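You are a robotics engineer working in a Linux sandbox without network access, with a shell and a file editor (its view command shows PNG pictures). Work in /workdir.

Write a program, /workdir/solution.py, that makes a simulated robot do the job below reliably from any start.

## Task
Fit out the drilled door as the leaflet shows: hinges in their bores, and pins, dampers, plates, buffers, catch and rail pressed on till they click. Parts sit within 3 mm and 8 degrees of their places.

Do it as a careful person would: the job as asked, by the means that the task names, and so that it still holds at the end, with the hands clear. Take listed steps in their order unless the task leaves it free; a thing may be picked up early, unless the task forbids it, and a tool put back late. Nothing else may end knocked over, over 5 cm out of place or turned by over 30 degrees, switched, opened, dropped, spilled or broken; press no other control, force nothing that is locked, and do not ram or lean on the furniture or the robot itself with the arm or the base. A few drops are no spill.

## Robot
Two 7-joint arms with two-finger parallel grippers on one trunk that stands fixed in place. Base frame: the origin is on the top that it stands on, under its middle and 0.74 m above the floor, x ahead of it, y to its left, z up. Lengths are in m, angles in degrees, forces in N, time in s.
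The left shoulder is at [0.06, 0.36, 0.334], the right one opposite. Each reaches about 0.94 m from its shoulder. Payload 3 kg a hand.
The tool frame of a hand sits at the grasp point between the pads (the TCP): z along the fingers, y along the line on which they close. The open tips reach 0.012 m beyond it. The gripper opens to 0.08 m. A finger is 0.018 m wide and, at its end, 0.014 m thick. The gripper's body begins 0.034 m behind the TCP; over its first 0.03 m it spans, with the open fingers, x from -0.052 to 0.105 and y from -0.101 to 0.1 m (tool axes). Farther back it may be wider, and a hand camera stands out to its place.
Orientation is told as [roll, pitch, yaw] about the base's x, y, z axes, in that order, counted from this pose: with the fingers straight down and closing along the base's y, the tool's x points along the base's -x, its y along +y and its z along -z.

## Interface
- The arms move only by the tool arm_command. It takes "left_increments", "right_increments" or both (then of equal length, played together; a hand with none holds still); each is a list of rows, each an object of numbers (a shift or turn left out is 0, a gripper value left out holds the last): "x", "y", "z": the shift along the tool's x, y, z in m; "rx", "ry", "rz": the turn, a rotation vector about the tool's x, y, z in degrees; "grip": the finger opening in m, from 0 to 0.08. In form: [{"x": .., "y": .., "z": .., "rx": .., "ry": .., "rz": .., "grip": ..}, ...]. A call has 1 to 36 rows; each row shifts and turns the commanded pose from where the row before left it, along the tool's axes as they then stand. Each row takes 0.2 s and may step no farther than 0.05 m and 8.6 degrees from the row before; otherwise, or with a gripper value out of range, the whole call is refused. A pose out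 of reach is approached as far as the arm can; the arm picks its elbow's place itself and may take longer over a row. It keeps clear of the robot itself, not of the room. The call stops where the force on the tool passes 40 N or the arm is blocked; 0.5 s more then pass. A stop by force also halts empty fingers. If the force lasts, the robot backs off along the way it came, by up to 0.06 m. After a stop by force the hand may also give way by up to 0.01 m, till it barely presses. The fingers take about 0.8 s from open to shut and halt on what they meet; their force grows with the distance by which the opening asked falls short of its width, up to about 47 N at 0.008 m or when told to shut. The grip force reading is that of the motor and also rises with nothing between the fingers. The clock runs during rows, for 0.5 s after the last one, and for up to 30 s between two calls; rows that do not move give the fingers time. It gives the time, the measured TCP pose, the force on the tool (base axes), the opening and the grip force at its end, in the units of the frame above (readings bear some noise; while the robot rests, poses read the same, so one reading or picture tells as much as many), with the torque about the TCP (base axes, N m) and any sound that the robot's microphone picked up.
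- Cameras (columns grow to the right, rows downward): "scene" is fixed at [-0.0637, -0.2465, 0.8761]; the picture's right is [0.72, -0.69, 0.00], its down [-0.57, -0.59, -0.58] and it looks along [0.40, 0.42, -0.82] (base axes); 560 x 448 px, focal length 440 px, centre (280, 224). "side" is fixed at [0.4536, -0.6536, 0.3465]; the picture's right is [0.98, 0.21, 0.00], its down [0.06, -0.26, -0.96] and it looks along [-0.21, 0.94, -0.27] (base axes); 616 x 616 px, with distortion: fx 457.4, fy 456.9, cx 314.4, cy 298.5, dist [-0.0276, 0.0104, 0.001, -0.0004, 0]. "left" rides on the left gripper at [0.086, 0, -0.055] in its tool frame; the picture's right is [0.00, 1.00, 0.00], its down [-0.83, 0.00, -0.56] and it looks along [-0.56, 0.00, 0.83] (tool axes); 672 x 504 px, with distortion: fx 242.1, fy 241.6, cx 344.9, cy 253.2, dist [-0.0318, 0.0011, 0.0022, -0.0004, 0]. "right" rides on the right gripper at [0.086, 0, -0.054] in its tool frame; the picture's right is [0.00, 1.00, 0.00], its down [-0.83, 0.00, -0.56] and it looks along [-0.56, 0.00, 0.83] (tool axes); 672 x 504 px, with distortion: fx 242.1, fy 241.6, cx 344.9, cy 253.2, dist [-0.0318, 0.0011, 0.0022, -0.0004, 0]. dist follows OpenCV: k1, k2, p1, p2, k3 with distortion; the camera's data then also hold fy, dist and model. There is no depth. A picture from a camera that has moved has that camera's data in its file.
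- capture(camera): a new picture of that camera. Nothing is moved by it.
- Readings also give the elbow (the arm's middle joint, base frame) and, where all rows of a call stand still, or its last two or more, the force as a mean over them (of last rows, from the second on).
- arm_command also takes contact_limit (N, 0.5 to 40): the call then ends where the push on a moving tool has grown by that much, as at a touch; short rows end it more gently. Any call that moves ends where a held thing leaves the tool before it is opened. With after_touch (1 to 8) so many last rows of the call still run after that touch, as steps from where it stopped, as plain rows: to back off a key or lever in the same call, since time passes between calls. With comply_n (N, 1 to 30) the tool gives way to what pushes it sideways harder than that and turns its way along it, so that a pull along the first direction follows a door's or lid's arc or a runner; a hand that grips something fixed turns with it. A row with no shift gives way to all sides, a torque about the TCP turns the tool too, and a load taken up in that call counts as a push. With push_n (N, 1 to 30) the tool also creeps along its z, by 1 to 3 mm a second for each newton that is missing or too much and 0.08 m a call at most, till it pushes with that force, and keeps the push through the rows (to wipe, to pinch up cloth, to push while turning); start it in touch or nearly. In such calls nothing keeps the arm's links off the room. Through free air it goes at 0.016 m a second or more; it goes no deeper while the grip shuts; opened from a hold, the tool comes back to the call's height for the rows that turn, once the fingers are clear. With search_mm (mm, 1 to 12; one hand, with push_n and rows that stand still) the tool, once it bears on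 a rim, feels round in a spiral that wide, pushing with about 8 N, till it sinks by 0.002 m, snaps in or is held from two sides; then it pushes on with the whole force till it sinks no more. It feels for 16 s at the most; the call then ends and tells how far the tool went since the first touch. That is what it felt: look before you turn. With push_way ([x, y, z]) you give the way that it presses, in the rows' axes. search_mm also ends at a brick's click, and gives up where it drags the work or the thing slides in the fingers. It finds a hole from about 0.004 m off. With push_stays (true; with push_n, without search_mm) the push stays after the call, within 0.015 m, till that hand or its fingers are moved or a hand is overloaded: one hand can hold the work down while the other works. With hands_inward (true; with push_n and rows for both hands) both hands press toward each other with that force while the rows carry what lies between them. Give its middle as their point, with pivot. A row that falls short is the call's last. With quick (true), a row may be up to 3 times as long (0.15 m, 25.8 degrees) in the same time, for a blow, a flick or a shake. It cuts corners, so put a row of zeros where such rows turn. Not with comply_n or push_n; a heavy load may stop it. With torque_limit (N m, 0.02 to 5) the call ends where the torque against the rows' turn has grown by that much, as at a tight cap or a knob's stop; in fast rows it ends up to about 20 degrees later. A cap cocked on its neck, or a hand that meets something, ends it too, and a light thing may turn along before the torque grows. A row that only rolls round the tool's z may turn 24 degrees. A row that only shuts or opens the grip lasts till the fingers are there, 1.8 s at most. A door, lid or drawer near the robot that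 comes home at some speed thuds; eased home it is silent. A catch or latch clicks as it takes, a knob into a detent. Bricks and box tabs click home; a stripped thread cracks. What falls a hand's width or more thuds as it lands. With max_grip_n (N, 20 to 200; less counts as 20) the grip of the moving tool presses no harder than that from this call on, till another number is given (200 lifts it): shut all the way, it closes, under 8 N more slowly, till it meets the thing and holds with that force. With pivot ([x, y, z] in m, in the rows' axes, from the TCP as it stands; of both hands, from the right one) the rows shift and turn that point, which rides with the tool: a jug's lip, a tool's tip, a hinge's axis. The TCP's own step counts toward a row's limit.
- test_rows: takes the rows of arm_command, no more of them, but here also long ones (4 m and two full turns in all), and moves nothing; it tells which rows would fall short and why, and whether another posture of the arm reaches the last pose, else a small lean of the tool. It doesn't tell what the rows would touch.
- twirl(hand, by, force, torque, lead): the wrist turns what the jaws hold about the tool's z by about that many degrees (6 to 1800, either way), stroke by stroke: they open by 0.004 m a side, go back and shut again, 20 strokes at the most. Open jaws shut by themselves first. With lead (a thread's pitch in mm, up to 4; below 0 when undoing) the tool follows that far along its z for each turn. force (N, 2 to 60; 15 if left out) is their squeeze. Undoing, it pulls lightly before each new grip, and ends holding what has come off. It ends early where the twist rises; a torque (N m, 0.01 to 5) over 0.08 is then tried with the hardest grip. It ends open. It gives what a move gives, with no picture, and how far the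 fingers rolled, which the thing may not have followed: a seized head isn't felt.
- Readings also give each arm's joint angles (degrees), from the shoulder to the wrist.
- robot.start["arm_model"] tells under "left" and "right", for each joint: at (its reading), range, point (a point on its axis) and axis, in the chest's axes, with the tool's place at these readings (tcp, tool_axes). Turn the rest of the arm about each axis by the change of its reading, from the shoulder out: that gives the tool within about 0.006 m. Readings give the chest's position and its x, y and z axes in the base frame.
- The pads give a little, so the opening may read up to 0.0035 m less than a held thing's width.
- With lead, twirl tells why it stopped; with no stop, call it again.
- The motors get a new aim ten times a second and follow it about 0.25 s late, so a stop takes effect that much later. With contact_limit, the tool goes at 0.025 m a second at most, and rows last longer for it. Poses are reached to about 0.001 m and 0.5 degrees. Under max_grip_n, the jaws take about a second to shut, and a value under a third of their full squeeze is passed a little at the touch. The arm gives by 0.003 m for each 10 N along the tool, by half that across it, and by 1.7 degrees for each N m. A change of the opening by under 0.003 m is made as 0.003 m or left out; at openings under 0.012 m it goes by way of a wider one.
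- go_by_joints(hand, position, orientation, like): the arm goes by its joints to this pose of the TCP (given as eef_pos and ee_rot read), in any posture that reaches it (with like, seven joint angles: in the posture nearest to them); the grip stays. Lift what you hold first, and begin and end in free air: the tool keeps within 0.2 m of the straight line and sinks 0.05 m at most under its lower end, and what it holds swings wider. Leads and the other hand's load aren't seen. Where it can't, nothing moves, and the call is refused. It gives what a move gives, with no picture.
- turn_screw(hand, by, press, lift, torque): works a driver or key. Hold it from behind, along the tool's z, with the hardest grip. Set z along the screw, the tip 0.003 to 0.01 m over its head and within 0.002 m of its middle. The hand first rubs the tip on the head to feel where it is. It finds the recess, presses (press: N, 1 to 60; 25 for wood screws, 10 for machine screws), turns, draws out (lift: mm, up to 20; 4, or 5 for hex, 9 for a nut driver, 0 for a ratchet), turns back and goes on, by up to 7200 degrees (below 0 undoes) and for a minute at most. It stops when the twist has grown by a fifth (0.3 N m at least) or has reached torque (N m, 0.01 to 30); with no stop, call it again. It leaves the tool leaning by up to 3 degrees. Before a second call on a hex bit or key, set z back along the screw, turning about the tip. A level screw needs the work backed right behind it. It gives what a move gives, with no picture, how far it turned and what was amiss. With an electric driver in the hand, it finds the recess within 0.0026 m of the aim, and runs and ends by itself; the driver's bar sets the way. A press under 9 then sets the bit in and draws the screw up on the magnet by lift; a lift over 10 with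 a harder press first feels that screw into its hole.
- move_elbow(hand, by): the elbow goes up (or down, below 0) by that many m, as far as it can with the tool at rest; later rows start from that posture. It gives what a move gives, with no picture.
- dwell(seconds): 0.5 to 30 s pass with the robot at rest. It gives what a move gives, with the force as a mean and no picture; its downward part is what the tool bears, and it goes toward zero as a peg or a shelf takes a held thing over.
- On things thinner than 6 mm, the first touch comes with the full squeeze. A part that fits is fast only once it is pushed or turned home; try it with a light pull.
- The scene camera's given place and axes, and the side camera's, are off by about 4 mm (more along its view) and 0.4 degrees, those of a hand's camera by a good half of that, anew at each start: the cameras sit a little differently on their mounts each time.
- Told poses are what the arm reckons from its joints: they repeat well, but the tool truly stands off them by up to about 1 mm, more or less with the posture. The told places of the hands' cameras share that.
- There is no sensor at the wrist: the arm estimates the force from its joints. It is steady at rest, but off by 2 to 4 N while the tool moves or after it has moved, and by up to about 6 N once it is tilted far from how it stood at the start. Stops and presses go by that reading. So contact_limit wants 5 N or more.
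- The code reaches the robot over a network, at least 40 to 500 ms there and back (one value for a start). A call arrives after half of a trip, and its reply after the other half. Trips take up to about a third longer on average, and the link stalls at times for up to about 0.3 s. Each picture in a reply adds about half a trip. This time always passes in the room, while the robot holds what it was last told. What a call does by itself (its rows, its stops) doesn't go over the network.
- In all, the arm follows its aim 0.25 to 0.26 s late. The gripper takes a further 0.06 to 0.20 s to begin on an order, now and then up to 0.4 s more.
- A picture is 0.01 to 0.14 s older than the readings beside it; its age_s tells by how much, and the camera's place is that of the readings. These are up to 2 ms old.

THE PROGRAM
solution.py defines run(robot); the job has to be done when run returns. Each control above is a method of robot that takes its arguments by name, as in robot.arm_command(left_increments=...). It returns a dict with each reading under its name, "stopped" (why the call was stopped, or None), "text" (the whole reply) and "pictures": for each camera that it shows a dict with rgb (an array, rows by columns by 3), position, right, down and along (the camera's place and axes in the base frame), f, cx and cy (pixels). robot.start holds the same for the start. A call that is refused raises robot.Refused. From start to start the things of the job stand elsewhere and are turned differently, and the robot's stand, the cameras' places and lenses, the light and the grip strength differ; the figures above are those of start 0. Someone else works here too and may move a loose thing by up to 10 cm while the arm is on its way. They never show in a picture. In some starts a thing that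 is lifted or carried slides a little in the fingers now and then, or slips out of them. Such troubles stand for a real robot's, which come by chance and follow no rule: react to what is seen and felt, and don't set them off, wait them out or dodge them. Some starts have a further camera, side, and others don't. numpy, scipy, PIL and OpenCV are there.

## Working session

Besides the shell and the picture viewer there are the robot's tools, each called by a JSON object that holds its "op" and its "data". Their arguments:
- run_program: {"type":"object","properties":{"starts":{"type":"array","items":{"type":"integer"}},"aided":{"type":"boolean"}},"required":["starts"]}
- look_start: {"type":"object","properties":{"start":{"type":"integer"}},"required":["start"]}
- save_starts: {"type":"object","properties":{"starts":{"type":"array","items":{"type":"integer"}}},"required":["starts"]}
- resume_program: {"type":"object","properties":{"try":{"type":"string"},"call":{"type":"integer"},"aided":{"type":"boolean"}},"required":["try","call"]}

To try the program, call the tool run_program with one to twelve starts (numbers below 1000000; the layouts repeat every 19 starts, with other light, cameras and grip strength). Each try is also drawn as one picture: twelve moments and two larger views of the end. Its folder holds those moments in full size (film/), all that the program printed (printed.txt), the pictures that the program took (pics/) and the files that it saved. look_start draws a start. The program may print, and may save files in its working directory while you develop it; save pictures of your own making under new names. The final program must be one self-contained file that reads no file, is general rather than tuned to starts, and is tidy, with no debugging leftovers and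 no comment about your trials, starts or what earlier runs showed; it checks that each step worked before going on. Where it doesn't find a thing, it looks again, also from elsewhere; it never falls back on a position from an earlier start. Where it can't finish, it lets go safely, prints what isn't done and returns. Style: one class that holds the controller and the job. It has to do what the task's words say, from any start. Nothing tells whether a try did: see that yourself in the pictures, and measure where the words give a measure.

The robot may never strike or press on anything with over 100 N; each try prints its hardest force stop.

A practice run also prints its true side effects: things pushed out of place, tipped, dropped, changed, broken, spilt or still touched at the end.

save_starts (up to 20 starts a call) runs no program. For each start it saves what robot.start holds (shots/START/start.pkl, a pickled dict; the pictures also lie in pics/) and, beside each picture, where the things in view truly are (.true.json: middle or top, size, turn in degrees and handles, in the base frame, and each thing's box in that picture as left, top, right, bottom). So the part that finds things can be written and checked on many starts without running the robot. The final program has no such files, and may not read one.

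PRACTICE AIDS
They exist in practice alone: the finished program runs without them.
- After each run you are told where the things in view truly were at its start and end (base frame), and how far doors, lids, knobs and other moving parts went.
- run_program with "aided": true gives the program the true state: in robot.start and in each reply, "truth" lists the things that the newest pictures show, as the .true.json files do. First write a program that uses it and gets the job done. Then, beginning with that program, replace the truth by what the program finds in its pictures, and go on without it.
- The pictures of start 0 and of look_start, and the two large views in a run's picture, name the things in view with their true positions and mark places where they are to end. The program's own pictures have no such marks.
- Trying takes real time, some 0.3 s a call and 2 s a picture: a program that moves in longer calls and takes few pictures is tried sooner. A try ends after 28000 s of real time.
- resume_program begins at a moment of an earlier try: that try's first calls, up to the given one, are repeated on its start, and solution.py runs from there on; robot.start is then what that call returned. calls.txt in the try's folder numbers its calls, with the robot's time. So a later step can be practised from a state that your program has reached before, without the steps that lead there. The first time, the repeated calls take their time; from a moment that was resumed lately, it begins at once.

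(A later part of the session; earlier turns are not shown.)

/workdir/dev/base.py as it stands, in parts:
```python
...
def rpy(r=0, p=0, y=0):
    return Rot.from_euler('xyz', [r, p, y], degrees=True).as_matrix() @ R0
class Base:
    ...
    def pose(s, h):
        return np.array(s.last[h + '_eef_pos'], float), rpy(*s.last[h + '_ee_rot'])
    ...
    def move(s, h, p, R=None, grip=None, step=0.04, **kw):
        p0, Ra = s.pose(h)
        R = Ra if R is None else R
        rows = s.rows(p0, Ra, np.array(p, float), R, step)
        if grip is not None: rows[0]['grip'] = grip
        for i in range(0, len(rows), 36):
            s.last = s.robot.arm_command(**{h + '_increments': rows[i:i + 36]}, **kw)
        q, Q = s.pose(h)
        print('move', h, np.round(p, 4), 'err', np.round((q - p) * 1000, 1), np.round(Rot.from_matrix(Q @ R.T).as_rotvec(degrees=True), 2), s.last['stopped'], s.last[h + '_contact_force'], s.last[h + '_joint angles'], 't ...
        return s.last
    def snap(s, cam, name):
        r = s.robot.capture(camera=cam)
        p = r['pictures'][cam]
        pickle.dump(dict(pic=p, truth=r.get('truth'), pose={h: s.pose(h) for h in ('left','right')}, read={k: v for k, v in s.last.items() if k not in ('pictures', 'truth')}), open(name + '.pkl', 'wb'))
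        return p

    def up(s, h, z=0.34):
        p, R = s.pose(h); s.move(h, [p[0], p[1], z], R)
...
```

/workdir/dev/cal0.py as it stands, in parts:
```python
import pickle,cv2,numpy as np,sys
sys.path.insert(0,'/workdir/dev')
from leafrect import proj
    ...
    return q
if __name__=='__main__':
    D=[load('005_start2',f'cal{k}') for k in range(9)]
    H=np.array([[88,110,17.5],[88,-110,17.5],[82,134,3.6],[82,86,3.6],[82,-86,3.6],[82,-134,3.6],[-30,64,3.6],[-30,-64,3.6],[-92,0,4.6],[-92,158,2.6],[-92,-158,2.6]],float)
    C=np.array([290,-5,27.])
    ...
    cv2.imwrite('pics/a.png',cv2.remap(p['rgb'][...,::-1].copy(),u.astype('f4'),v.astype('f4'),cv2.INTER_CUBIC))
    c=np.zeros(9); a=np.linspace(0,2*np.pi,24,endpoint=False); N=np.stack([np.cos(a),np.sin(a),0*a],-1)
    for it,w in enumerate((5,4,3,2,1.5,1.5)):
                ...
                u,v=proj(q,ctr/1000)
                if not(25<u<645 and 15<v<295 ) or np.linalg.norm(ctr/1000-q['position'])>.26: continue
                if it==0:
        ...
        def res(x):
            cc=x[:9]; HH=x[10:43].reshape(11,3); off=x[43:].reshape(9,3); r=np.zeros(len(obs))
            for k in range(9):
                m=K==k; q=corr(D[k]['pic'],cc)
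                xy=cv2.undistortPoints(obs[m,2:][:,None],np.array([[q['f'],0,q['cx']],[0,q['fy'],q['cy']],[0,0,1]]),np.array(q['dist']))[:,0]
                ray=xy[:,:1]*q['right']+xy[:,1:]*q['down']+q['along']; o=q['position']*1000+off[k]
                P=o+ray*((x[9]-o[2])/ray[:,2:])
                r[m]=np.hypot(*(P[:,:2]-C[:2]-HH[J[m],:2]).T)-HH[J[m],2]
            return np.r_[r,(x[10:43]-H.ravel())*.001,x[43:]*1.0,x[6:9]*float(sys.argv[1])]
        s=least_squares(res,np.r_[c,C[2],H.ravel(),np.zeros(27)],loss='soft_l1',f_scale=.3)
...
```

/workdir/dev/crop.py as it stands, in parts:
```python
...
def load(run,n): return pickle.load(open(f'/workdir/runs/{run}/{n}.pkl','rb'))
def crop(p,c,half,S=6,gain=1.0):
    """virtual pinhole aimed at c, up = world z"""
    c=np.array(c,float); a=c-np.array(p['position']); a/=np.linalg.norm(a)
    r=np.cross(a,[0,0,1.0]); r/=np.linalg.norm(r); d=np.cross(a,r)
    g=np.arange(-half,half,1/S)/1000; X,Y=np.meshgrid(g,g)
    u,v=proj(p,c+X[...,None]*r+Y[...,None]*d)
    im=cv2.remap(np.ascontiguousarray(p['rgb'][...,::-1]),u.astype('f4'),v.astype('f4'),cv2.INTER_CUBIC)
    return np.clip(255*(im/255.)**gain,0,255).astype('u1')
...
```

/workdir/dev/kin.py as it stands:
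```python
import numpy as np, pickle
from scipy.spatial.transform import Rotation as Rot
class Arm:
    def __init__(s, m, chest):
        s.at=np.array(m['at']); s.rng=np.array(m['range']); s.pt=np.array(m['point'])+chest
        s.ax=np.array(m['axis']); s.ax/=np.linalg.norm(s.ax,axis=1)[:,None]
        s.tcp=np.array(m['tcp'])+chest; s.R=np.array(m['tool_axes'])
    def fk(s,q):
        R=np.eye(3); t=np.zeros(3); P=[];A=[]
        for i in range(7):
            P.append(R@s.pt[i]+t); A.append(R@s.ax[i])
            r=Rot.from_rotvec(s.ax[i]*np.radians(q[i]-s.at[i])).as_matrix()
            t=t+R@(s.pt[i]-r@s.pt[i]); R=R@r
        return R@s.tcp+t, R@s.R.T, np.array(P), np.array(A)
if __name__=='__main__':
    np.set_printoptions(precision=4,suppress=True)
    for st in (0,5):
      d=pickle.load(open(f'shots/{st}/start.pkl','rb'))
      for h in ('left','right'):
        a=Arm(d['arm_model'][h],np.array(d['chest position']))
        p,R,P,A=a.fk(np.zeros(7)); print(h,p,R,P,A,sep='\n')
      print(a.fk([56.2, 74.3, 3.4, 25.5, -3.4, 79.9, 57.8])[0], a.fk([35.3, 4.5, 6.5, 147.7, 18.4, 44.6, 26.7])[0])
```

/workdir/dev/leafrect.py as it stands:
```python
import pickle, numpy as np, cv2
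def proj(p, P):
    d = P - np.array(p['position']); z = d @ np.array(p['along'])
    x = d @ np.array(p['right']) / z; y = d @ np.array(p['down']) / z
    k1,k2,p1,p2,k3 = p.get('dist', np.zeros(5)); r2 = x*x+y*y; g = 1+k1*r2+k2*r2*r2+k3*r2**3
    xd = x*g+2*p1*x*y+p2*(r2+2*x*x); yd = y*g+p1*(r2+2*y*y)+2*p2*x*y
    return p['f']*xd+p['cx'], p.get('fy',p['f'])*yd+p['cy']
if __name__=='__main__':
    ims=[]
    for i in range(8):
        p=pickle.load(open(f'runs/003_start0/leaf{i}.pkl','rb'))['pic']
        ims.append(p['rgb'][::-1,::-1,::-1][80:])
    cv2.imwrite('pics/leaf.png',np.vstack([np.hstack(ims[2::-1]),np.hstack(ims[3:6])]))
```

View /workdir/pics/a.png

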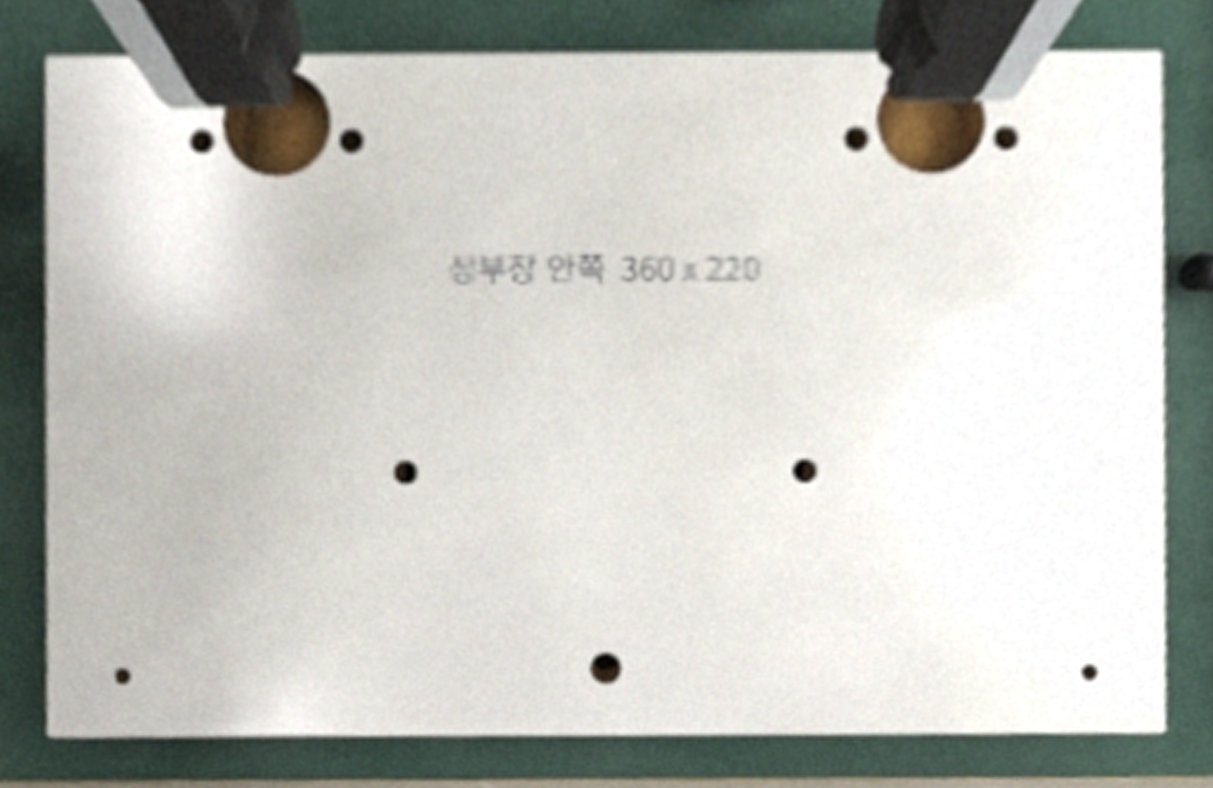

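```bash
cd /workdir; python3 - <<'EOF'
s=open('dev/cal0.py').read()
s=s.replace("[[88,110,17.5],[88,-110,17.5],[82,134,3.6],[82,86,3.6],[82,-86,3.6],[82,-134,3.6],[-30,64,3.6],[-30,-64,3.6],[-92,0,4.6],[-92,158,2.6],[-92,-158,2.6]]","[[87.5,105,17.5],[87.5,-105,17.5],[81.5,129,3.6],[81.5,81,3.6],[81.5,-81,3.6],[81.5,-129,3.6],[-25,64,3.6],[-25,-64,3.6],[-88,0,4.6],[-90,155,2.6],[-90,-155,2.6]]")
s=s.replace("c=np.zeros(9);","c=np.array([0,0.5,3.8,0,0,0.18,0,0,0]);").replace("x[6:9]*float","(x[9]-27)*float(sys.argv[2]),x[6:9]*float").replace("15<v<295","15<v<(295 if abs(u-345)>70 else 400)")
open('dev/cal0.py','w').write(s)
EOF
python3 dev/cal0.py 100 0.001| tail -21|head -12;python3 dev/cal0.py 0.01 10| tail -21|head -12; python3 dev/cal0.py 100 10| tail -21
```

```text
5 768 0.08177759499994443 [ 0.1   0.12  4.12 -0.1   0.06  0.21 -0.   -0.    0.  ] 30.128600322342464
[[  87.48  106.1    17.13]
 [  87.5  -105.     17.5 ]
 [  81.51  129.92    3.77]
 [  81.59   82.22    3.75]
 [  81.93  -78.85    3.7 ]
 [  81.5  -129.      3.6 ]
 [ -24.19   65.02    3.71]
 [ -24.03  -62.65    3.57]
 [ -86.83    1.09    4.77]
 [ -89.14  155.49    2.38]
 [ -88.64 -152.77    2.33]] [7 0 7 7 1 0 3 1 3 2 1]
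5 768 0.07799297730702548 [ 0.06 -1.89  7.1  -0.12 -0.09  0.38 -0.74 -0.6  -0.57] 27.000314968320318
[[  87.48  106.04   17.22]
 [  87.5  -105.     17.5 ]
 [  81.56  129.98    3.78]
 [  81.48   82.06    3.77]
 [  81.17  -79.97    3.72]
 [  81.5  -129.      3.6 ]
 [ -24.87   65.23    3.74]
 [ -25.23  -63.29    3.59]
 [ -88.2     1.12    4.81]
 [ -90.02  156.38    2.39]
 [ -90.5  -154.33    2.35]] [7 0 7 7 1 0 3 1 3 2 1]
5 768 0.08238294166303516 [ 0.29 -1.64  6.08 -0.15 -0.06  0.38 -0.   -0.   -0.  ] 27.000692923322514
[[  87.45  106.     17.22]
 [  87.5  -105.     17.5 ]
 [  81.54  129.96    3.78]
 [  81.44   82.02    3.77]
 [  81.2   -79.78    3.72]
 [  81.5  -129.      3.6 ]
 [ -24.92   65.14    3.73]
 [ -25.25  -63.16    3.58]
 [ -88.1     1.11    4.8 ]
 [ -89.93  156.26    2.39]
 [ -90.4  -154.09    2.35]] [7 0 7 7 1 0 3 1 3 2 1]
[[-0.21 -0.03  0.08]
 [ 0.14  0.06  0.18]
 [-0.19  0.03 -0.16]
 [-0.03 -0.13 -0.02]
 [ 0.05  0.08 -0.22]
 [ 0.07 -0.17 -0.27]
 [-0.08  0.01  0.05]
 [ 0.22  0.01  0.2 ]
 [ 0.03  0.13  0.02]]
```

```bash
cd /workdir
cat > dev/vis0.py <<'EOF'
import numpy as np, cv2
from types import SimpleNamespace as NS
from scipy.spatial.transform import Rotation as Rot
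def rot(v): return cv2.Rodrigues(np.asarray(v, float))[0]
def frame(R=np.eye(3), p=(0,0,0)):
    T=np.eye(4); T[:3,:3]=R; T[:3,3]=p; return T
def inv(T): return frame(T[:3,:3].T, -T[:3,:3].T@T[:3,3])
def put(T,P): return np.asarray(P)@T[:3,:3].T+T[:3,3]
def box(x0,x1,y0,y1,z0,z1): return ('box',np.array([x0,y0,z0],float),np.array([x1,y1,z1],float))
def cyl(r,z0,z1,x=0,y=0): return ('cyl',np.array([x-r,y-r,z0],float),np.array([x+r,y+r,z1],float))
def line(a,b,step=1.5):
    a,b=np.array(a,float),np.array(b,float); L=np.linalg.norm(b-a); n=max(1,round(L/step))
    return np.c_[a+(b-a)*((np.arange(n)+.5)/n)[:,None],np.tile((b-a)/L,(n,1))]
def ring(c,r,axis=2,step=1.5):
    n=max(12,round(2*np.pi*r/step)); a=np.arange(n)*2*np.pi/n; e=np.roll(np.eye(3),2-axis,axis=0)
    e=np.eye(3)[[(axis+1)%3,(axis+2)%3]]
    return np.c_[c+r*np.c_[np.cos(a),np.sin(a)]@e, np.c_[-np.sin(a),np.cos(a)]@e]
def loop(x0,x1,y0,y1,z):
    c=[(x0,y0,z),(x1,y0,z),(x1,y1,z),(x0,y1,z)]
    return np.vstack([line(c[i-1],c[i]) for i in range(4)])
def shape(solids,marks=()):
    E=list(marks)
    for k,lo,hi in solids:
        for z in (lo[2],hi[2]):
            E.append(loop(lo[0],hi[0],lo[1],hi[1],z) if k=='box' else ring(np.r_[(lo+hi)[:2]/2,z],(hi-lo)[0]/2))
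        if k=='box': E+=[line((x,y,lo[2]),(x,y,hi[2])) for x in (lo[0],hi[0]) for y in (lo[1],hi[1])]
    return NS(solids=solids,edges=np.vstack(E))
def hidden(P,eye,solids):
    D=eye-P; D=D/np.linalg.norm(D,axis=1,keepdims=True)+1e-9; out=np.zeros(len(P),bool)
    for k,lo,hi in solids:
        a,b=(lo+.1-P)/D,(hi-.1-P)/D; t0,t1=np.minimum(a,b),np.maximum(a,b)
        if k=='cyl':
            o=P[:,:2]-(lo+hi)[:2]/2; A=(D[:,:2]**2).sum(1); B=(o*D[:,:2]).sum(1)
            root=np.sqrt(np.maximum(B*B-A*((o*o).sum(1)-((hi-lo)[0]/2-.1)**2),0))
            t0[:,:2],t1[:,:2]=((-B-root)/A)[:,None],((-B+root)/A)[:,None]
        out|=t1.min(1)>np.maximum(t0.max(1),0)+1e-3
    return out
def outline(sh,eye):
    E=[sh.edges]
    for k,lo,hi in sh.solids:
        if k=='cyl':
            c,r=(lo+hi)[:2]/2,(hi-lo)[0]/2; d=eye[:2]-c; a=np.arctan2(d[1],d[0]); w=np.arccos(min(1,r/np.hypot(*d)))
            for s in (a-w,a+w):
                x,y=c+r*np.array([np.cos(s),np.sin(s)]); E.append(line((x,y,lo[2]),(x,y,hi[2])))
    E=np.vstack(E)
    return E[~hidden(E[:,:3],eye,sh.solids)]
def view(p,c=np.zeros(6)):
    R=Rot.from_matrix(np.array([p['right'],p['down'],p['along']]).T).as_matrix()
    T=frame(R,np.array(p['position'])*1000)@frame(rot(np.radians(c[3:6])),c[:3])
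    I=cv2.GaussianBlur(np.log(p['rgb'].astype('f4')+25),(0,0),0.9)
    gx,gy=cv2.Sobel(I,-1,1,0,scale=1/8),cv2.Sobel(I,-1,0,1,scale=1/8)
    J=np.dstack([(gx*gx-gy*gy).mean(2),(2*gx*gy).mean(2)])
    return NS(T=T,f=np.array([p['f'],p.get('fy',p['f'])]),c=np.array([p['cx'],p['cy']]),dist=p.get('dist',np.zeros(5)),rgb=p['rgb'],J=J,noise=np.sqrt(np.median(np.hypot(J[...,0],J[...,1]))))
def project(v,P):
    d=(P-v.T[:3,3])@v.T[:3,:3]; x,y=d[...,0]/d[...,2],d[...,1]/d[...,2]
    k1,k2,p1,p2,k3=v.dist; r=x*x+y*y; g=1+r*(k1+r*(k2+r*k3))
    return np.stack([x*g+2*p1*x*y+p2*(r+2*x*x),y*g+p1*(r+2*y*y)+2*p2*x*y],-1)*v.f+v.c
def sample(im,uv): return cv2.remap(im,uv.astype('f4'),None,cv2.INTER_LINEAR)
def probe(v,P,D,sigma):
    uv=project(v,P); t=project(v,P+.5*D)-uv; L=np.linalg.norm(t,axis=1); n=t[:,::-1]*[1,-1]/(L[:,None]+1e-9)
    s=np.arange(-2.5*sigma-1,2.5*sigma+1.01,.5)
    J=sample(v.J,uv[:,None]+s[:,None]*n[:,None])
    m=np.hypot(J[...,0],J[...,1])+1e-12; cos=(J[...,0]*(n[:,:1]**2-n[:,1:]**2)+J[...,1]*2*n[:,:1]*n[:,1:])/m
    g=np.sqrt(m); a,b,c=g[:,:-2],g[:,1:-1],g[:,2:]
    off=s[1:-1]+.25*(a-c)/np.minimum(a-2*b+c,-1e-9)
    w=((b>=a)&(b>c))*b*b/(b*b+(3*v.noise)**2)*np.maximum(cos[:,1:-1],0)**2*np.exp(-.5*np.minimum((off/sigma)**2,50))
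    i=w.argmax(1); k=np.arange(len(i))
    return uv,n,np.clip(off[k,i],-3*sigma,3*sigma),w[k,i],L
def fit(sh,T,views,free=range(6),sigmas=(3,2,2,1.5,1,1,.8,.8)):
    free=list(free)
    for sg in sigmas:
        A=[];b=[];W=[]; c=put(T,sh.edges[:,:3].mean(0))
        for v in views:
            E=outline(sh,put(inv(T),v.T[:3,3])); P=put(T,E[:,:3])
            uv,n,off,w,L=probe(v,P,E[:,3:]@T[:3,:3].T,sg)
            G=np.stack([((project(v,P+e*.1)-uv)*n).sum(1)*10 for e in np.eye(3)],1)
            A.append(np.c_[G,np.cross(P-c,G)/20]); b.append(off); W.append(w)
        A,b,W=np.vstack(A)[:,free],np.concatenate(b),np.concatenate(W)
        x=np.zeros(6); x[free]=np.linalg.solve(A.T@(A*W[:,None])+np.eye(len(free))*.5,A.T@(W*b))
        R=rot(x[3:]/20); T=frame(R,c+x[:3]-R@c)@T
    return T,W.mean()
def draw(v,sh,T,half=45,S=4,dots=True):
    c=put(T,(sh.edges[:,:3].min(0)+sh.edges[:,:3].max(0))/2); o=v.T[:3,3]; a=c-o; dist=np.linalg.norm(a); a/=dist
    r=np.cross(a,[0,0,1.0]); r/=np.linalg.norm(r); d=np.cross(a,r)
    g=np.arange(-half,half,1/S); X,Y=np.meshgrid(g,g)
    im=cv2.remap(np.ascontiguousarray(v.rgb[...,::-1]),project(v,c+X[...,None]*r+Y[...,None]*d).astype('f4'),None,cv2.INTER_CUBIC)
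    im=np.clip(255*(im/255.)**.75,0,255).astype('u1')
    if dots:
        P=put(T,outline(sh,put(inv(T),o))[:,:3])-o; P=P*dist/(P@a)[:,None]
        for x,y in zip((P@r+half)*S,(P@d+half)*S): cv2.circle(im,(int(x*8),int(y*8)),8,(0,0,255),-1,cv2.LINE_AA,3)
    return im
EOF
cat > dev/dims.py <<'EOF'
import sys; sys.path.insert(0,'/workdir/dev')
from vis0 import *
from crop import load
np.set_printoptions(precision=2,suppress=True,linewidth=150)
c=np.array([0.29,-1.64,6.08,-0.15,-0.06,0.38])
def hinge(r=17,zc=11,zf=13,f0=-14,f1=2,k0=-4,k1=16,ky=9,zk=21,a0=3,a1=15,ay=8,top=70,hr=3.8,d1=33,d2=55,dr=2.5):
    return shape([cyl(r,0,zc),box(f0,f1,-33,33,zc,zf),box(k0,k1,-ky,ky,zf,zk),box(a0,a1,-ay,ay,zk,top)],[ring((-6,s*24,zf),hr) for s in (1,-1)]+[ring((a0,0,z),dr,0) for z in (d1,d2)])
def damper(sx=9,sy=11,h=22,ix=6.4,iy=8.4,b0=-22,by=8,bz0=0,bz=20,dx=-15.5,dr=4.5):
    return shape([box(-sx,sx,-sy,sy,0,h),box(b0,-sx,-by,by,bz0,bz)],[loop(-ix,ix,-iy,iy,h),ring((dx,0,bz+.5),dr)])
def plate(sx=9,sy=11,h=20,ix=6.4,iy=8.4,p1=12,p0=9,py=26,pz0=0,pz=24):
    return shape([box(-sx,sx,-sy,sy,0,h),box(p0,p1,-py,py,pz0,pz)],[loop(-ix,ix,-iy,iy,h)])
import inspect
def run(fn,name,ctr,yaw,half,S,fixed=(),free=range(6),start={}):
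    V=[view(load('005_start2',f'{name}{k}')['pic'],c) for k in range(5)]
    par={k:p.default for k,p in inspect.signature(fn).parameters.items()}; par.update(start)
    sh=fn(**par); mid=(sh.edges[:,:3].min(0)+sh.edges[:,:3].max(0))/2
    T=frame(rot([0,0,np.radians(yaw+90)]),ctr)@frame(p=-mid)
    def score(sh,T,sg):
        tot=[]
        for v in V:
            E=outline(sh,put(inv(T),v.T[:3,3])); tot.append(probe(v,put(T,E[:,:3]),E[:,3:]@T[:3,:3].T,sg)[3])
        return np.concatenate(tot).mean()
    for it,(sg,st) in enumerate(((2,1),(1.5,.5),(1.2,.5),(1,.25),(1,.25))):
        T,s=fit(fn(**par),T,V,free)
        for k in par:
            if k in fixed: continue
            vals=par[k]+st*np.arange(-3,4); par[k]=float(vals[np.argmax([score(fn(**{**par,k:x}),T,sg) for x in vals])])
    print(name,s,par,T[:3,3],Rot.from_matrix(T[:3,:3]).as_euler('xyz',degrees=True))
    return np.hstack([draw(v,fn(**par),T,half,S) for v in V])
if __name__=='__main__':
  cv2.imwrite('pics/a.png',np.vstack([run(hinge,'hinge',(484,430,35),140,45,4,('r',),(0,1,5)),run(damper,'damp',(346,450,11),136,22.5,8,(),(0,1,5)),run(plate,'plate',(460,282,21),61,30,6,(),(0,1,5))]))
EOF
time python3 dev/dims.py
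```

```text
/workdir/dev/vis0.py:13: RuntimeWarning: invalid value encountered in divide
  return np.c_[a+(b-a)*((np.arange(n)+.5)/n)[:,None],np.tile((b-a)/L,(n,1))]
Traceback (most recent call last):
  File "/workdir/dev/dims.py", line 31, in <module>
    cv2.imwrite('pics/a.png',np.vstack([run(hinge,'hinge',(484,430,35),140,45,4,('r',),(0,1,5)),run(damper,'damp',(346,450,11),136,22.5,8,(),(0,1,5)),run(plate,'plate',(460,282,21),61,30,6,(),(0,1,5))]))
                                        ~~~^^^^^^^^^^^^^^^^^^^^^^^^^^^^^^^^^^^^^^^^^^^^^^^^^^^^
  File "/workdir/dev/dims.py", line 24, in run
    T,s=fit(fn(**par),T,V,free)
        ~~~^^^^^^^^^^^^^^^^^^^^
  File "/workdir/dev/vis0.py", line 74, in fit
    E=outline(sh,put(inv(T),v.T[:3,3])); P=put(T,E[:,:3])
  File "/workdir/dev/vis0.py", line 44, in outline
    x,y=c+r*np.array([np.cos(s),np.sin(s)]); E.append(line((x,y,lo[2]),(x,y,hi[2])))
                                                      ~~~~^^^^^^^^^^^^^^^^^^^^^^^^^
  File "/workdir/dev/vis0.py", line 12, in line
    a,b=np.array(a,float),np.array(b,float); L=np.linalg.norm(b-a); n=max(1,round(L/step))
                                                                            ~~~~~^^^^^^^^
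ValueError: cannot convert float NaN to integer

real	0m3.075s
user	0m2.132s
sys	0m0.171s
```

View /workdir/pics/a.png

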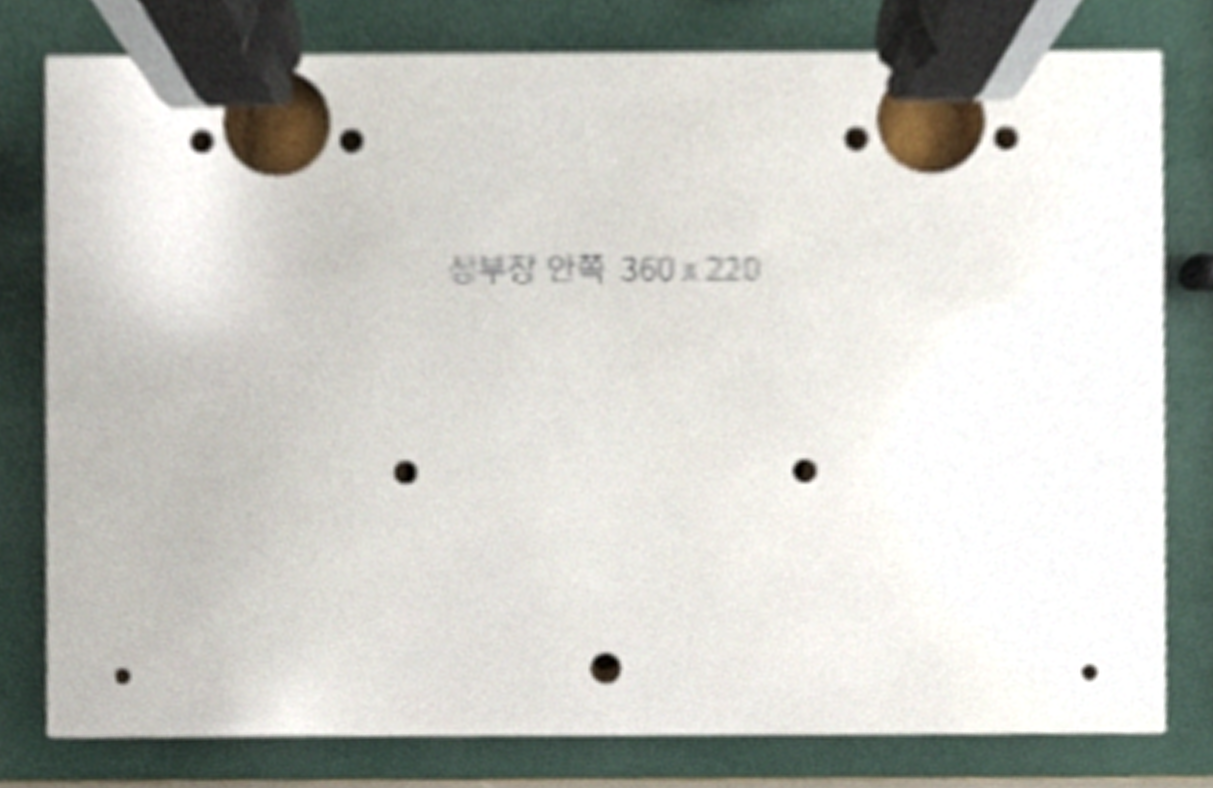

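```bash
cd /workdir; sed -i 's/L=np.linalg.norm(b-a); n=max/L=np.linalg.norm(b-a)+1e-9; n=max/' dev/vis0.py; time python3 dev/dims.py
```

```text
hinge 0.48473953998917246 {'r': 17, 'zc': 12.25, 'zf': 13.5, 'f0': -15.0, 'f1': 2.25, 'k0': -3.75, 'k1': 16.25, 'ky': 10.25, 'zk': 22.0, 'a0': 3.0, 'a1': 14.5, 'ay': 7.5, 'top': 68.75, 'hr': 4.05, 'd1': 33.0, 'd2': 57.25, 'dr': 2.75} [484.48 430.35   0.  ] [   0.      0.   -130.27]
damp 0.5671646850912367 {'sx': 8.75, 'sy': 10.75, 'h': 21.75, 'ix': 6.15, 'iy': 8.15, 'b0': -21.5, 'by': 8.5, 'bz0': 0.25, 'bz': 21.25, 'dx': -15.5, 'dr': 4.75} [341.36 445.19   0.  ] [   0.      0.   -134.32]
plate 0.4531261745007129 {'sx': 9.0, 'sy': 10.25, 'h': 20.0, 'ix': 9.15, 'iy': 10.15, 'p1': 10.75, 'p0': 11.0, 'py': 25.75, 'pz0': 5.5, 'pz': 25.25} [461.12 281.3    9.  ] [  0.     0.   150.38]
real	0m12.404s
user	0m11.889s
sys	0m0.172s
```

View /workdir/pics/a.png

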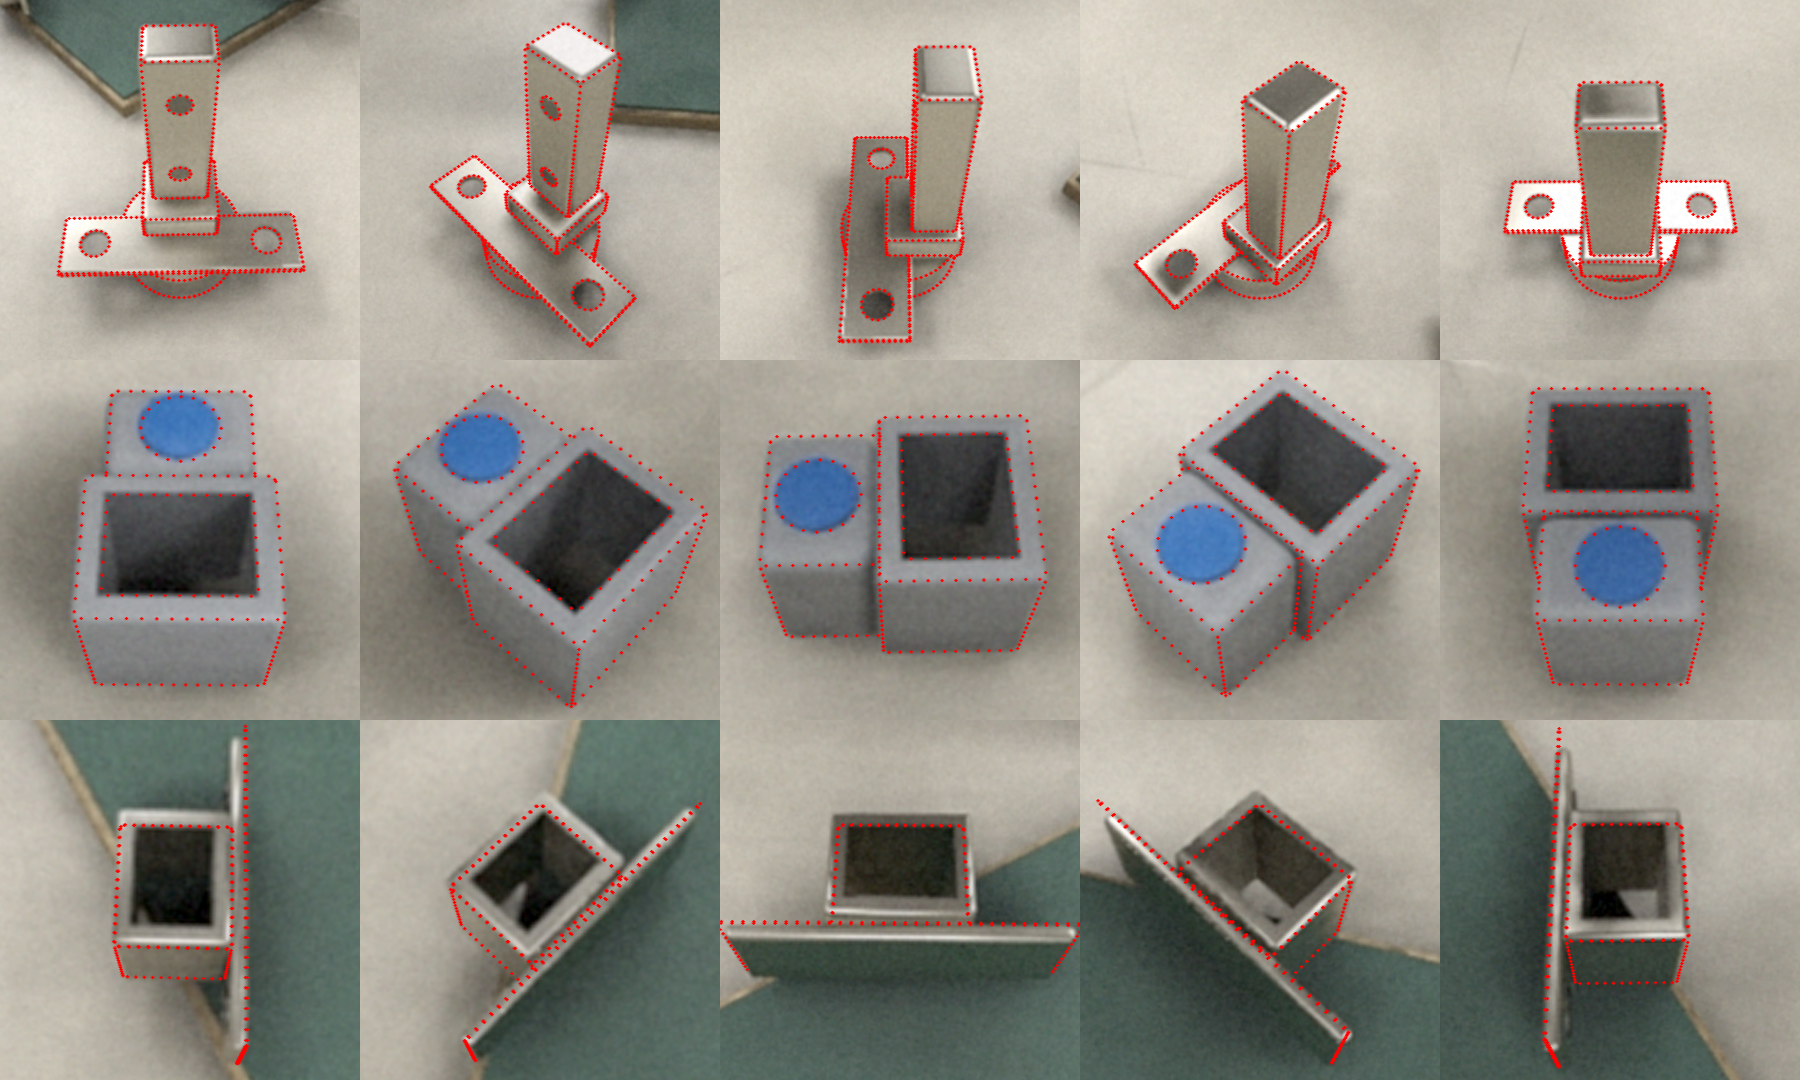

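```bash
cd /workdir; cat > dev/d2.py <<'EOF'
import sys; sys.path.insert(0,'/workdir/dev')
from dims import *
a=run(plate,'plate',(460,282,21),61,30,6,(),(0,1,5),dict(sx=8.75,sy=10.75,h=24,ix=6.15,iy=8.15,p0=9.5,p1=12,pz0=5,pz=23))
L=lambda n: load('003_start0',n)['pic']['rgb'][::-1,::-1,::-1]
b=L('leaf7')[85:175,170:440]; c=L('leaf6')[100:190,215:485]
b=cv2.resize(b,(1800,600),interpolation=cv2.INTER_CUBIC)
d=cv2.resize(L('leaf7')[100:160,520:620],(900,540),interpolation=cv2.INTER_CUBIC)
e=cv2.resize(L('leaf3')[95:185,210:360],(900,540),interpolation=cv2.INTER_CUBIC)
g=lambda im: np.clip(im*1.5,0,255).astype('u1')
cv2.imwrite('pics/a.png',np.vstack([a,g(b),g(np.hstack([d,e]))]))
EOF
python3 dev/d2.py
```

```text
plate 0.6073813266359701 {'sx': 8.75, 'sy': 11.0, 'h': 23.75, 'ix': 6.15, 'iy': 8.15, 'p1': 11.25, 'p0': 11.25, 'py': 25.5, 'pz0': 7.0, 'pz': 20.0} [461.01 281.16   9.  ] [  0.     0.   150.16]
```

View /workdir/pics/a.png

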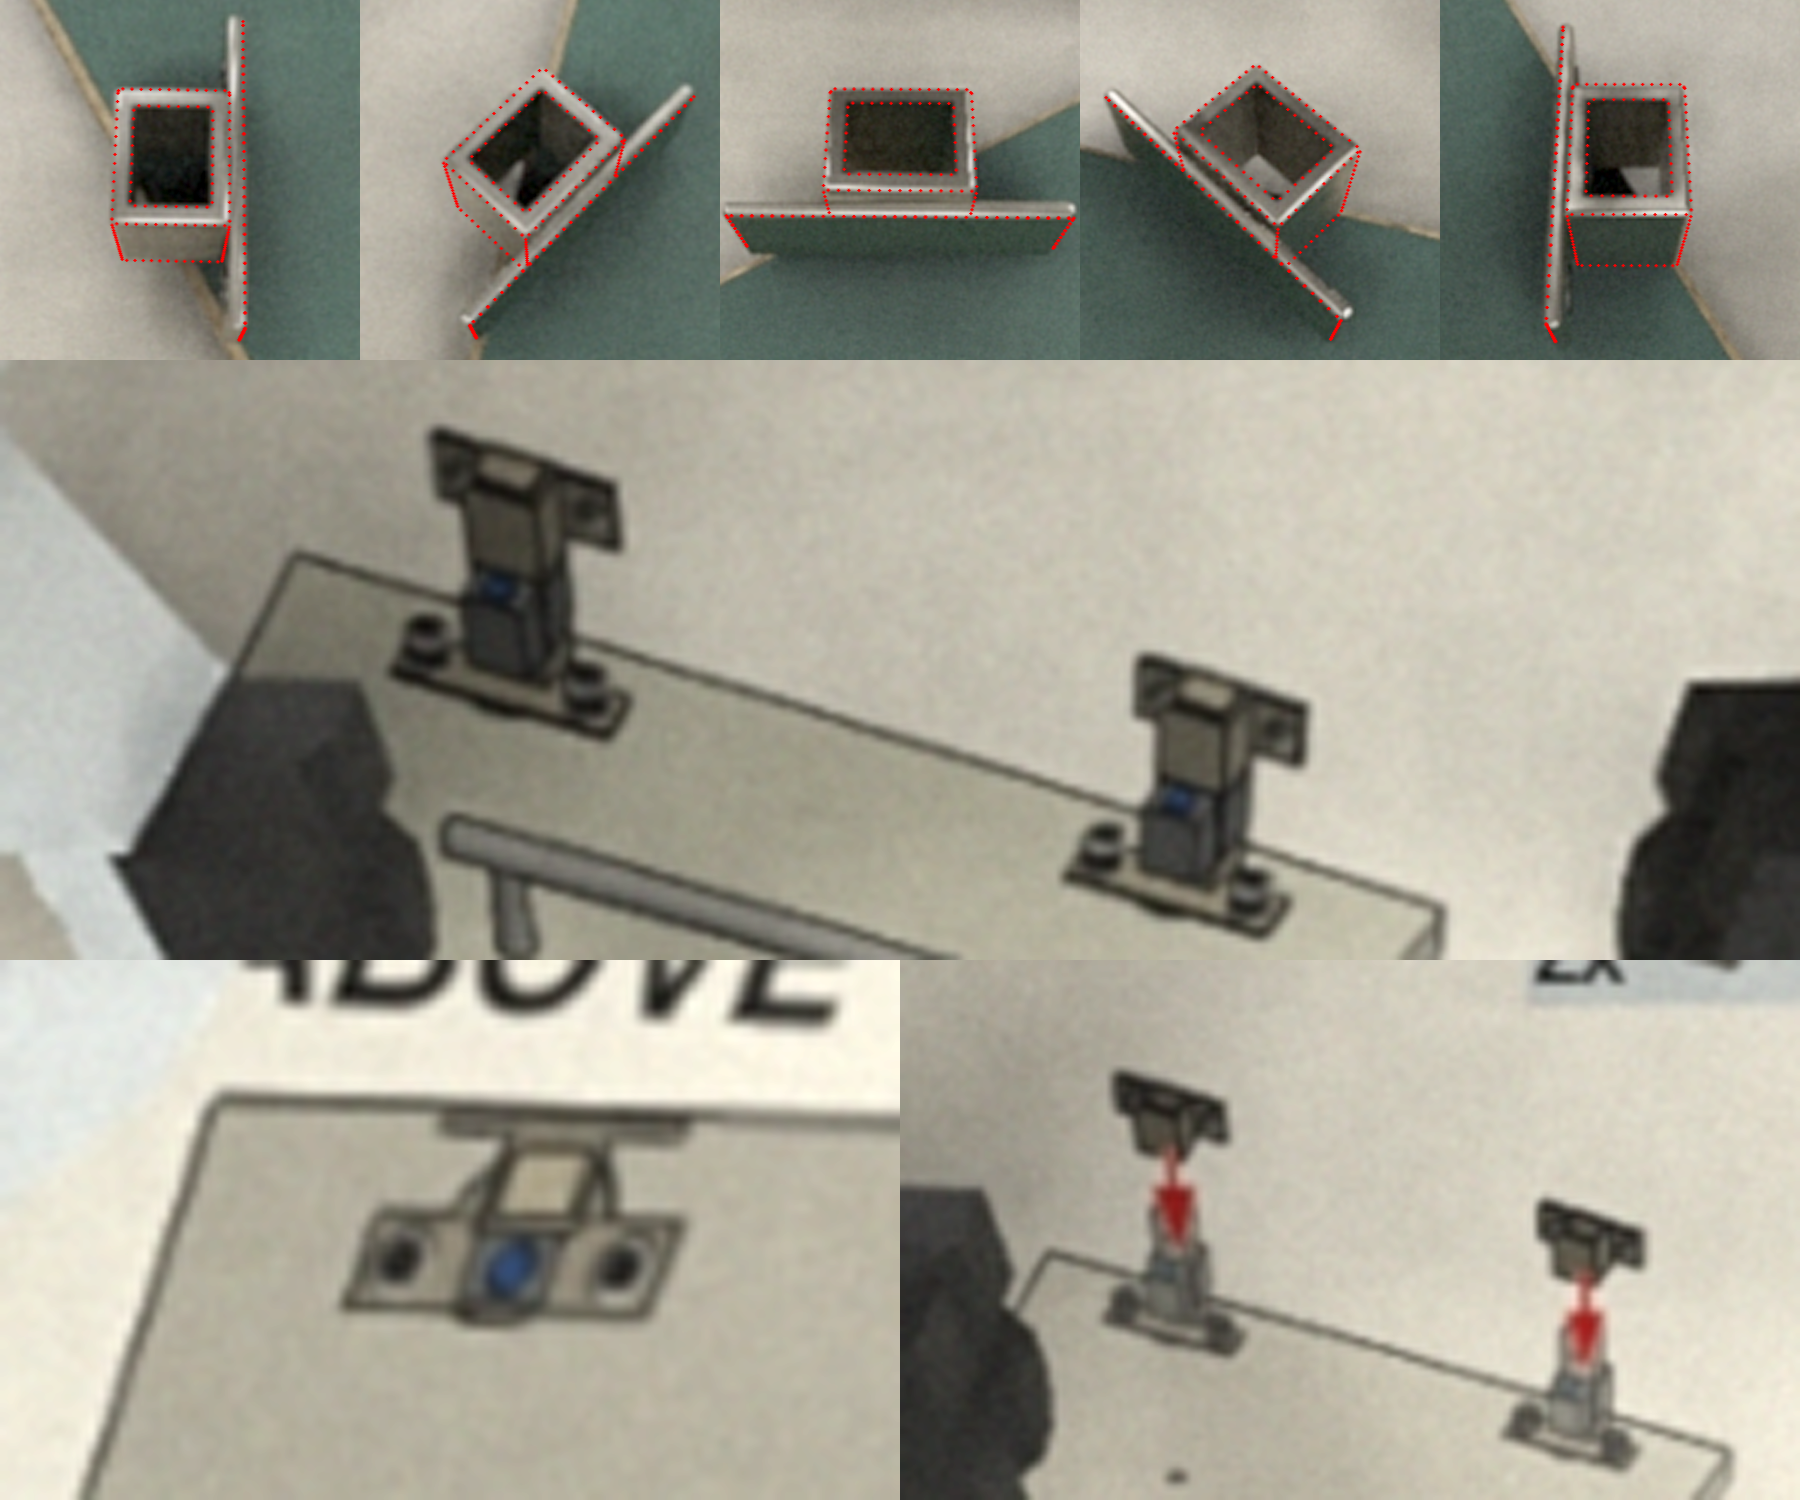

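```bash
cd /workdir
cat > dev/ex.py <<'EOF'
import sys; sys.path.insert(0, '/workdir/dev')
from base import *
from vis0 import frame, inv, put, rot
np.set_printoptions(precision=1, suppress=True, linewidth=160)
def RZ(a): return rot([0, 0, np.radians(a)])
def tool(p, yaw=0, tilt=0):
    """tilt>0: camera side down"""
    return frame(RZ(yaw) @ rpy(0, -tilt, 0), p)
class Ex(Base):
    def T(s, h):
        p, R = s.pose(h); return frame(R, p * 1000)
    def rep(s, h, tag):
        r = s.last; extra = [l for l in r['text'].split('\n') if not l.startswith(('left_', 'right_', 'chest', 'time', 'left j', 'right j'))]
        print(tag, h[0], s.T(h)[:3, 3], r[h + '_ee_rot'], 'F', r[h + '_contact_force'], 'gap', round(r[h + '_finger_gap'] * 1000, 1), r[h + '_gripper_force'], 'q', np.round(r[h + '_joint angles']).astype(int), 't', r['time'], extra)
    def go(s, h, T, grip=None, step=40, quiet=False, **kw):
        p0, Ra = s.cmd[h]
        rows = s.rows(p0, Ra, T[:3, 3] / 1000, T[:3, :3], step / 1000)
        if grip is not None: rows[0]['grip'] = grip / 1000
        for i in range(0, len(rows), 36):
            s.last = s.robot.arm_command(**{h + '_increments': rows[i:i + 36]}, **kw)
        s.cmd[h] = s.pose(h)
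        if not quiet or s.last['stopped']: s.rep(h, 'go %s' % T[:3, 3])
    def call(s, h, rows, tag='call', **kw):
        s.last = s.robot.arm_command(**{h + '_increments': rows}, **kw); s.cmd[h] = s.pose(h); s.rep(h, tag)
    def grip(s, h, w, **kw): s.call(h, [dict(grip=w / 1000)], 'grip', **kw)
    def lift(s, h, dz, **kw): s.go(h, frame(p=(0, 0, dz)) @ s.T(h), **kw)
    def truth(s, name, near=None):
        L = [o for o in s.last.get('truth', s.robot.start['truth']) if o['name'] == name]
        if near is not None: L.sort(key=lambda o: np.linalg.norm(np.array(o['centre'][:2]) * 1000 - near[:2]))
        return L
    def tell(s, h, name, tag):
        r = s.robot.capture(camera=h); p = r['pictures'][h]
        pickle.dump(dict(pic=p, truth=r.get('truth'), T=s.T(h)), open(tag + '.pkl', 'wb'))
        L = [o for o in r['truth'] if o['name'] == name]; c = s.T(h)[:3, 3]
        L.sort(key=lambda o: np.linalg.norm(np.array(o['centre']) * 1000 - c))
        print('   TRUTH', tag, [(o['centre'], o['yaw'], o['tilt']) for o in L[:1]])
    def home(s, y0):
        s.up('right'); s.up('left'); s.cmd = {h: s.pose(h) for h in s.cmd}
        s.go('right', tool((400, -400, 340)), quiet=True); s.go('left', tool((400, 450, 340)), quiet=True)
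EOF
cat > solution.py <<'EOF'
import sys; sys.path.insert(0, '/workdir/dev')
from ex import *
def run(robot):
    b = Ex(robot); y0 = 45; b.home(y0); h = 'left'
    print(type(robot.start['truth']))
    # hinge
    b.go(h, tool((439, 300.4, 130), 9), grip=40, quiet=True); b.go(h, tool((439, 300.4, 69), 9)); b.grip(h, 0)
    b.lift(h, 90, quiet=True); b.go(h, tool((386.5, y0 + 105, 160), 0), quiet=True); b.go(h, tool((386.5, y0 + 105, 93), 0))
    b.tell(h, 'cup hinge', 'h0')
    b.go(h, tool((386.5, y0 + 105, 72), 0), contact_limit=8); b.tell(h, 'cup hinge', 'h1')
    b.call(h, [{}] * 5, 'search', push_n=15, search_mm=4); b.tell(h, 'cup hinge', 'h2')
    b.grip(h, 40); b.lift(h, 60, quiet=True); b.tell(h, 'cup hinge', 'h3')
    # damper
    c = np.array([440, 404, 0]) + RZ(75) @ [6.5, 0, 0]
    b.go(h, tool((c[0], c[1], 140), 75), quiet=True); b.go(h, tool((c[0], c[1], 28), 75)); b.grip(h, 0)
    b.lift(h, 110, quiet=True); b.go(h, tool((386.5, y0 + 105, 140), 0), quiet=True); b.go(h, tool((386.5, y0 + 105, 108), 0)); b.tell(h, 'hinge damper', 'd0')
    b.go(h, tool((386.5, y0 + 105, 55), 0), contact_limit=8); b.tell(h, 'hinge damper', 'd1')
    b.call(h, [{}] * 5, 'search', push_n=15, search_mm=4); b.tell(h, 'hinge damper', 'd2')
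    b.call(h, [{}] * 10, 'push', push_n=28); b.tell(h, 'hinge damper', 'd3')
    b.grip(h, 40); b.lift(h, 80, quiet=True); b.tell(h, 'hinge damper', 'd4')
EOF
```

```text
(no output)
```

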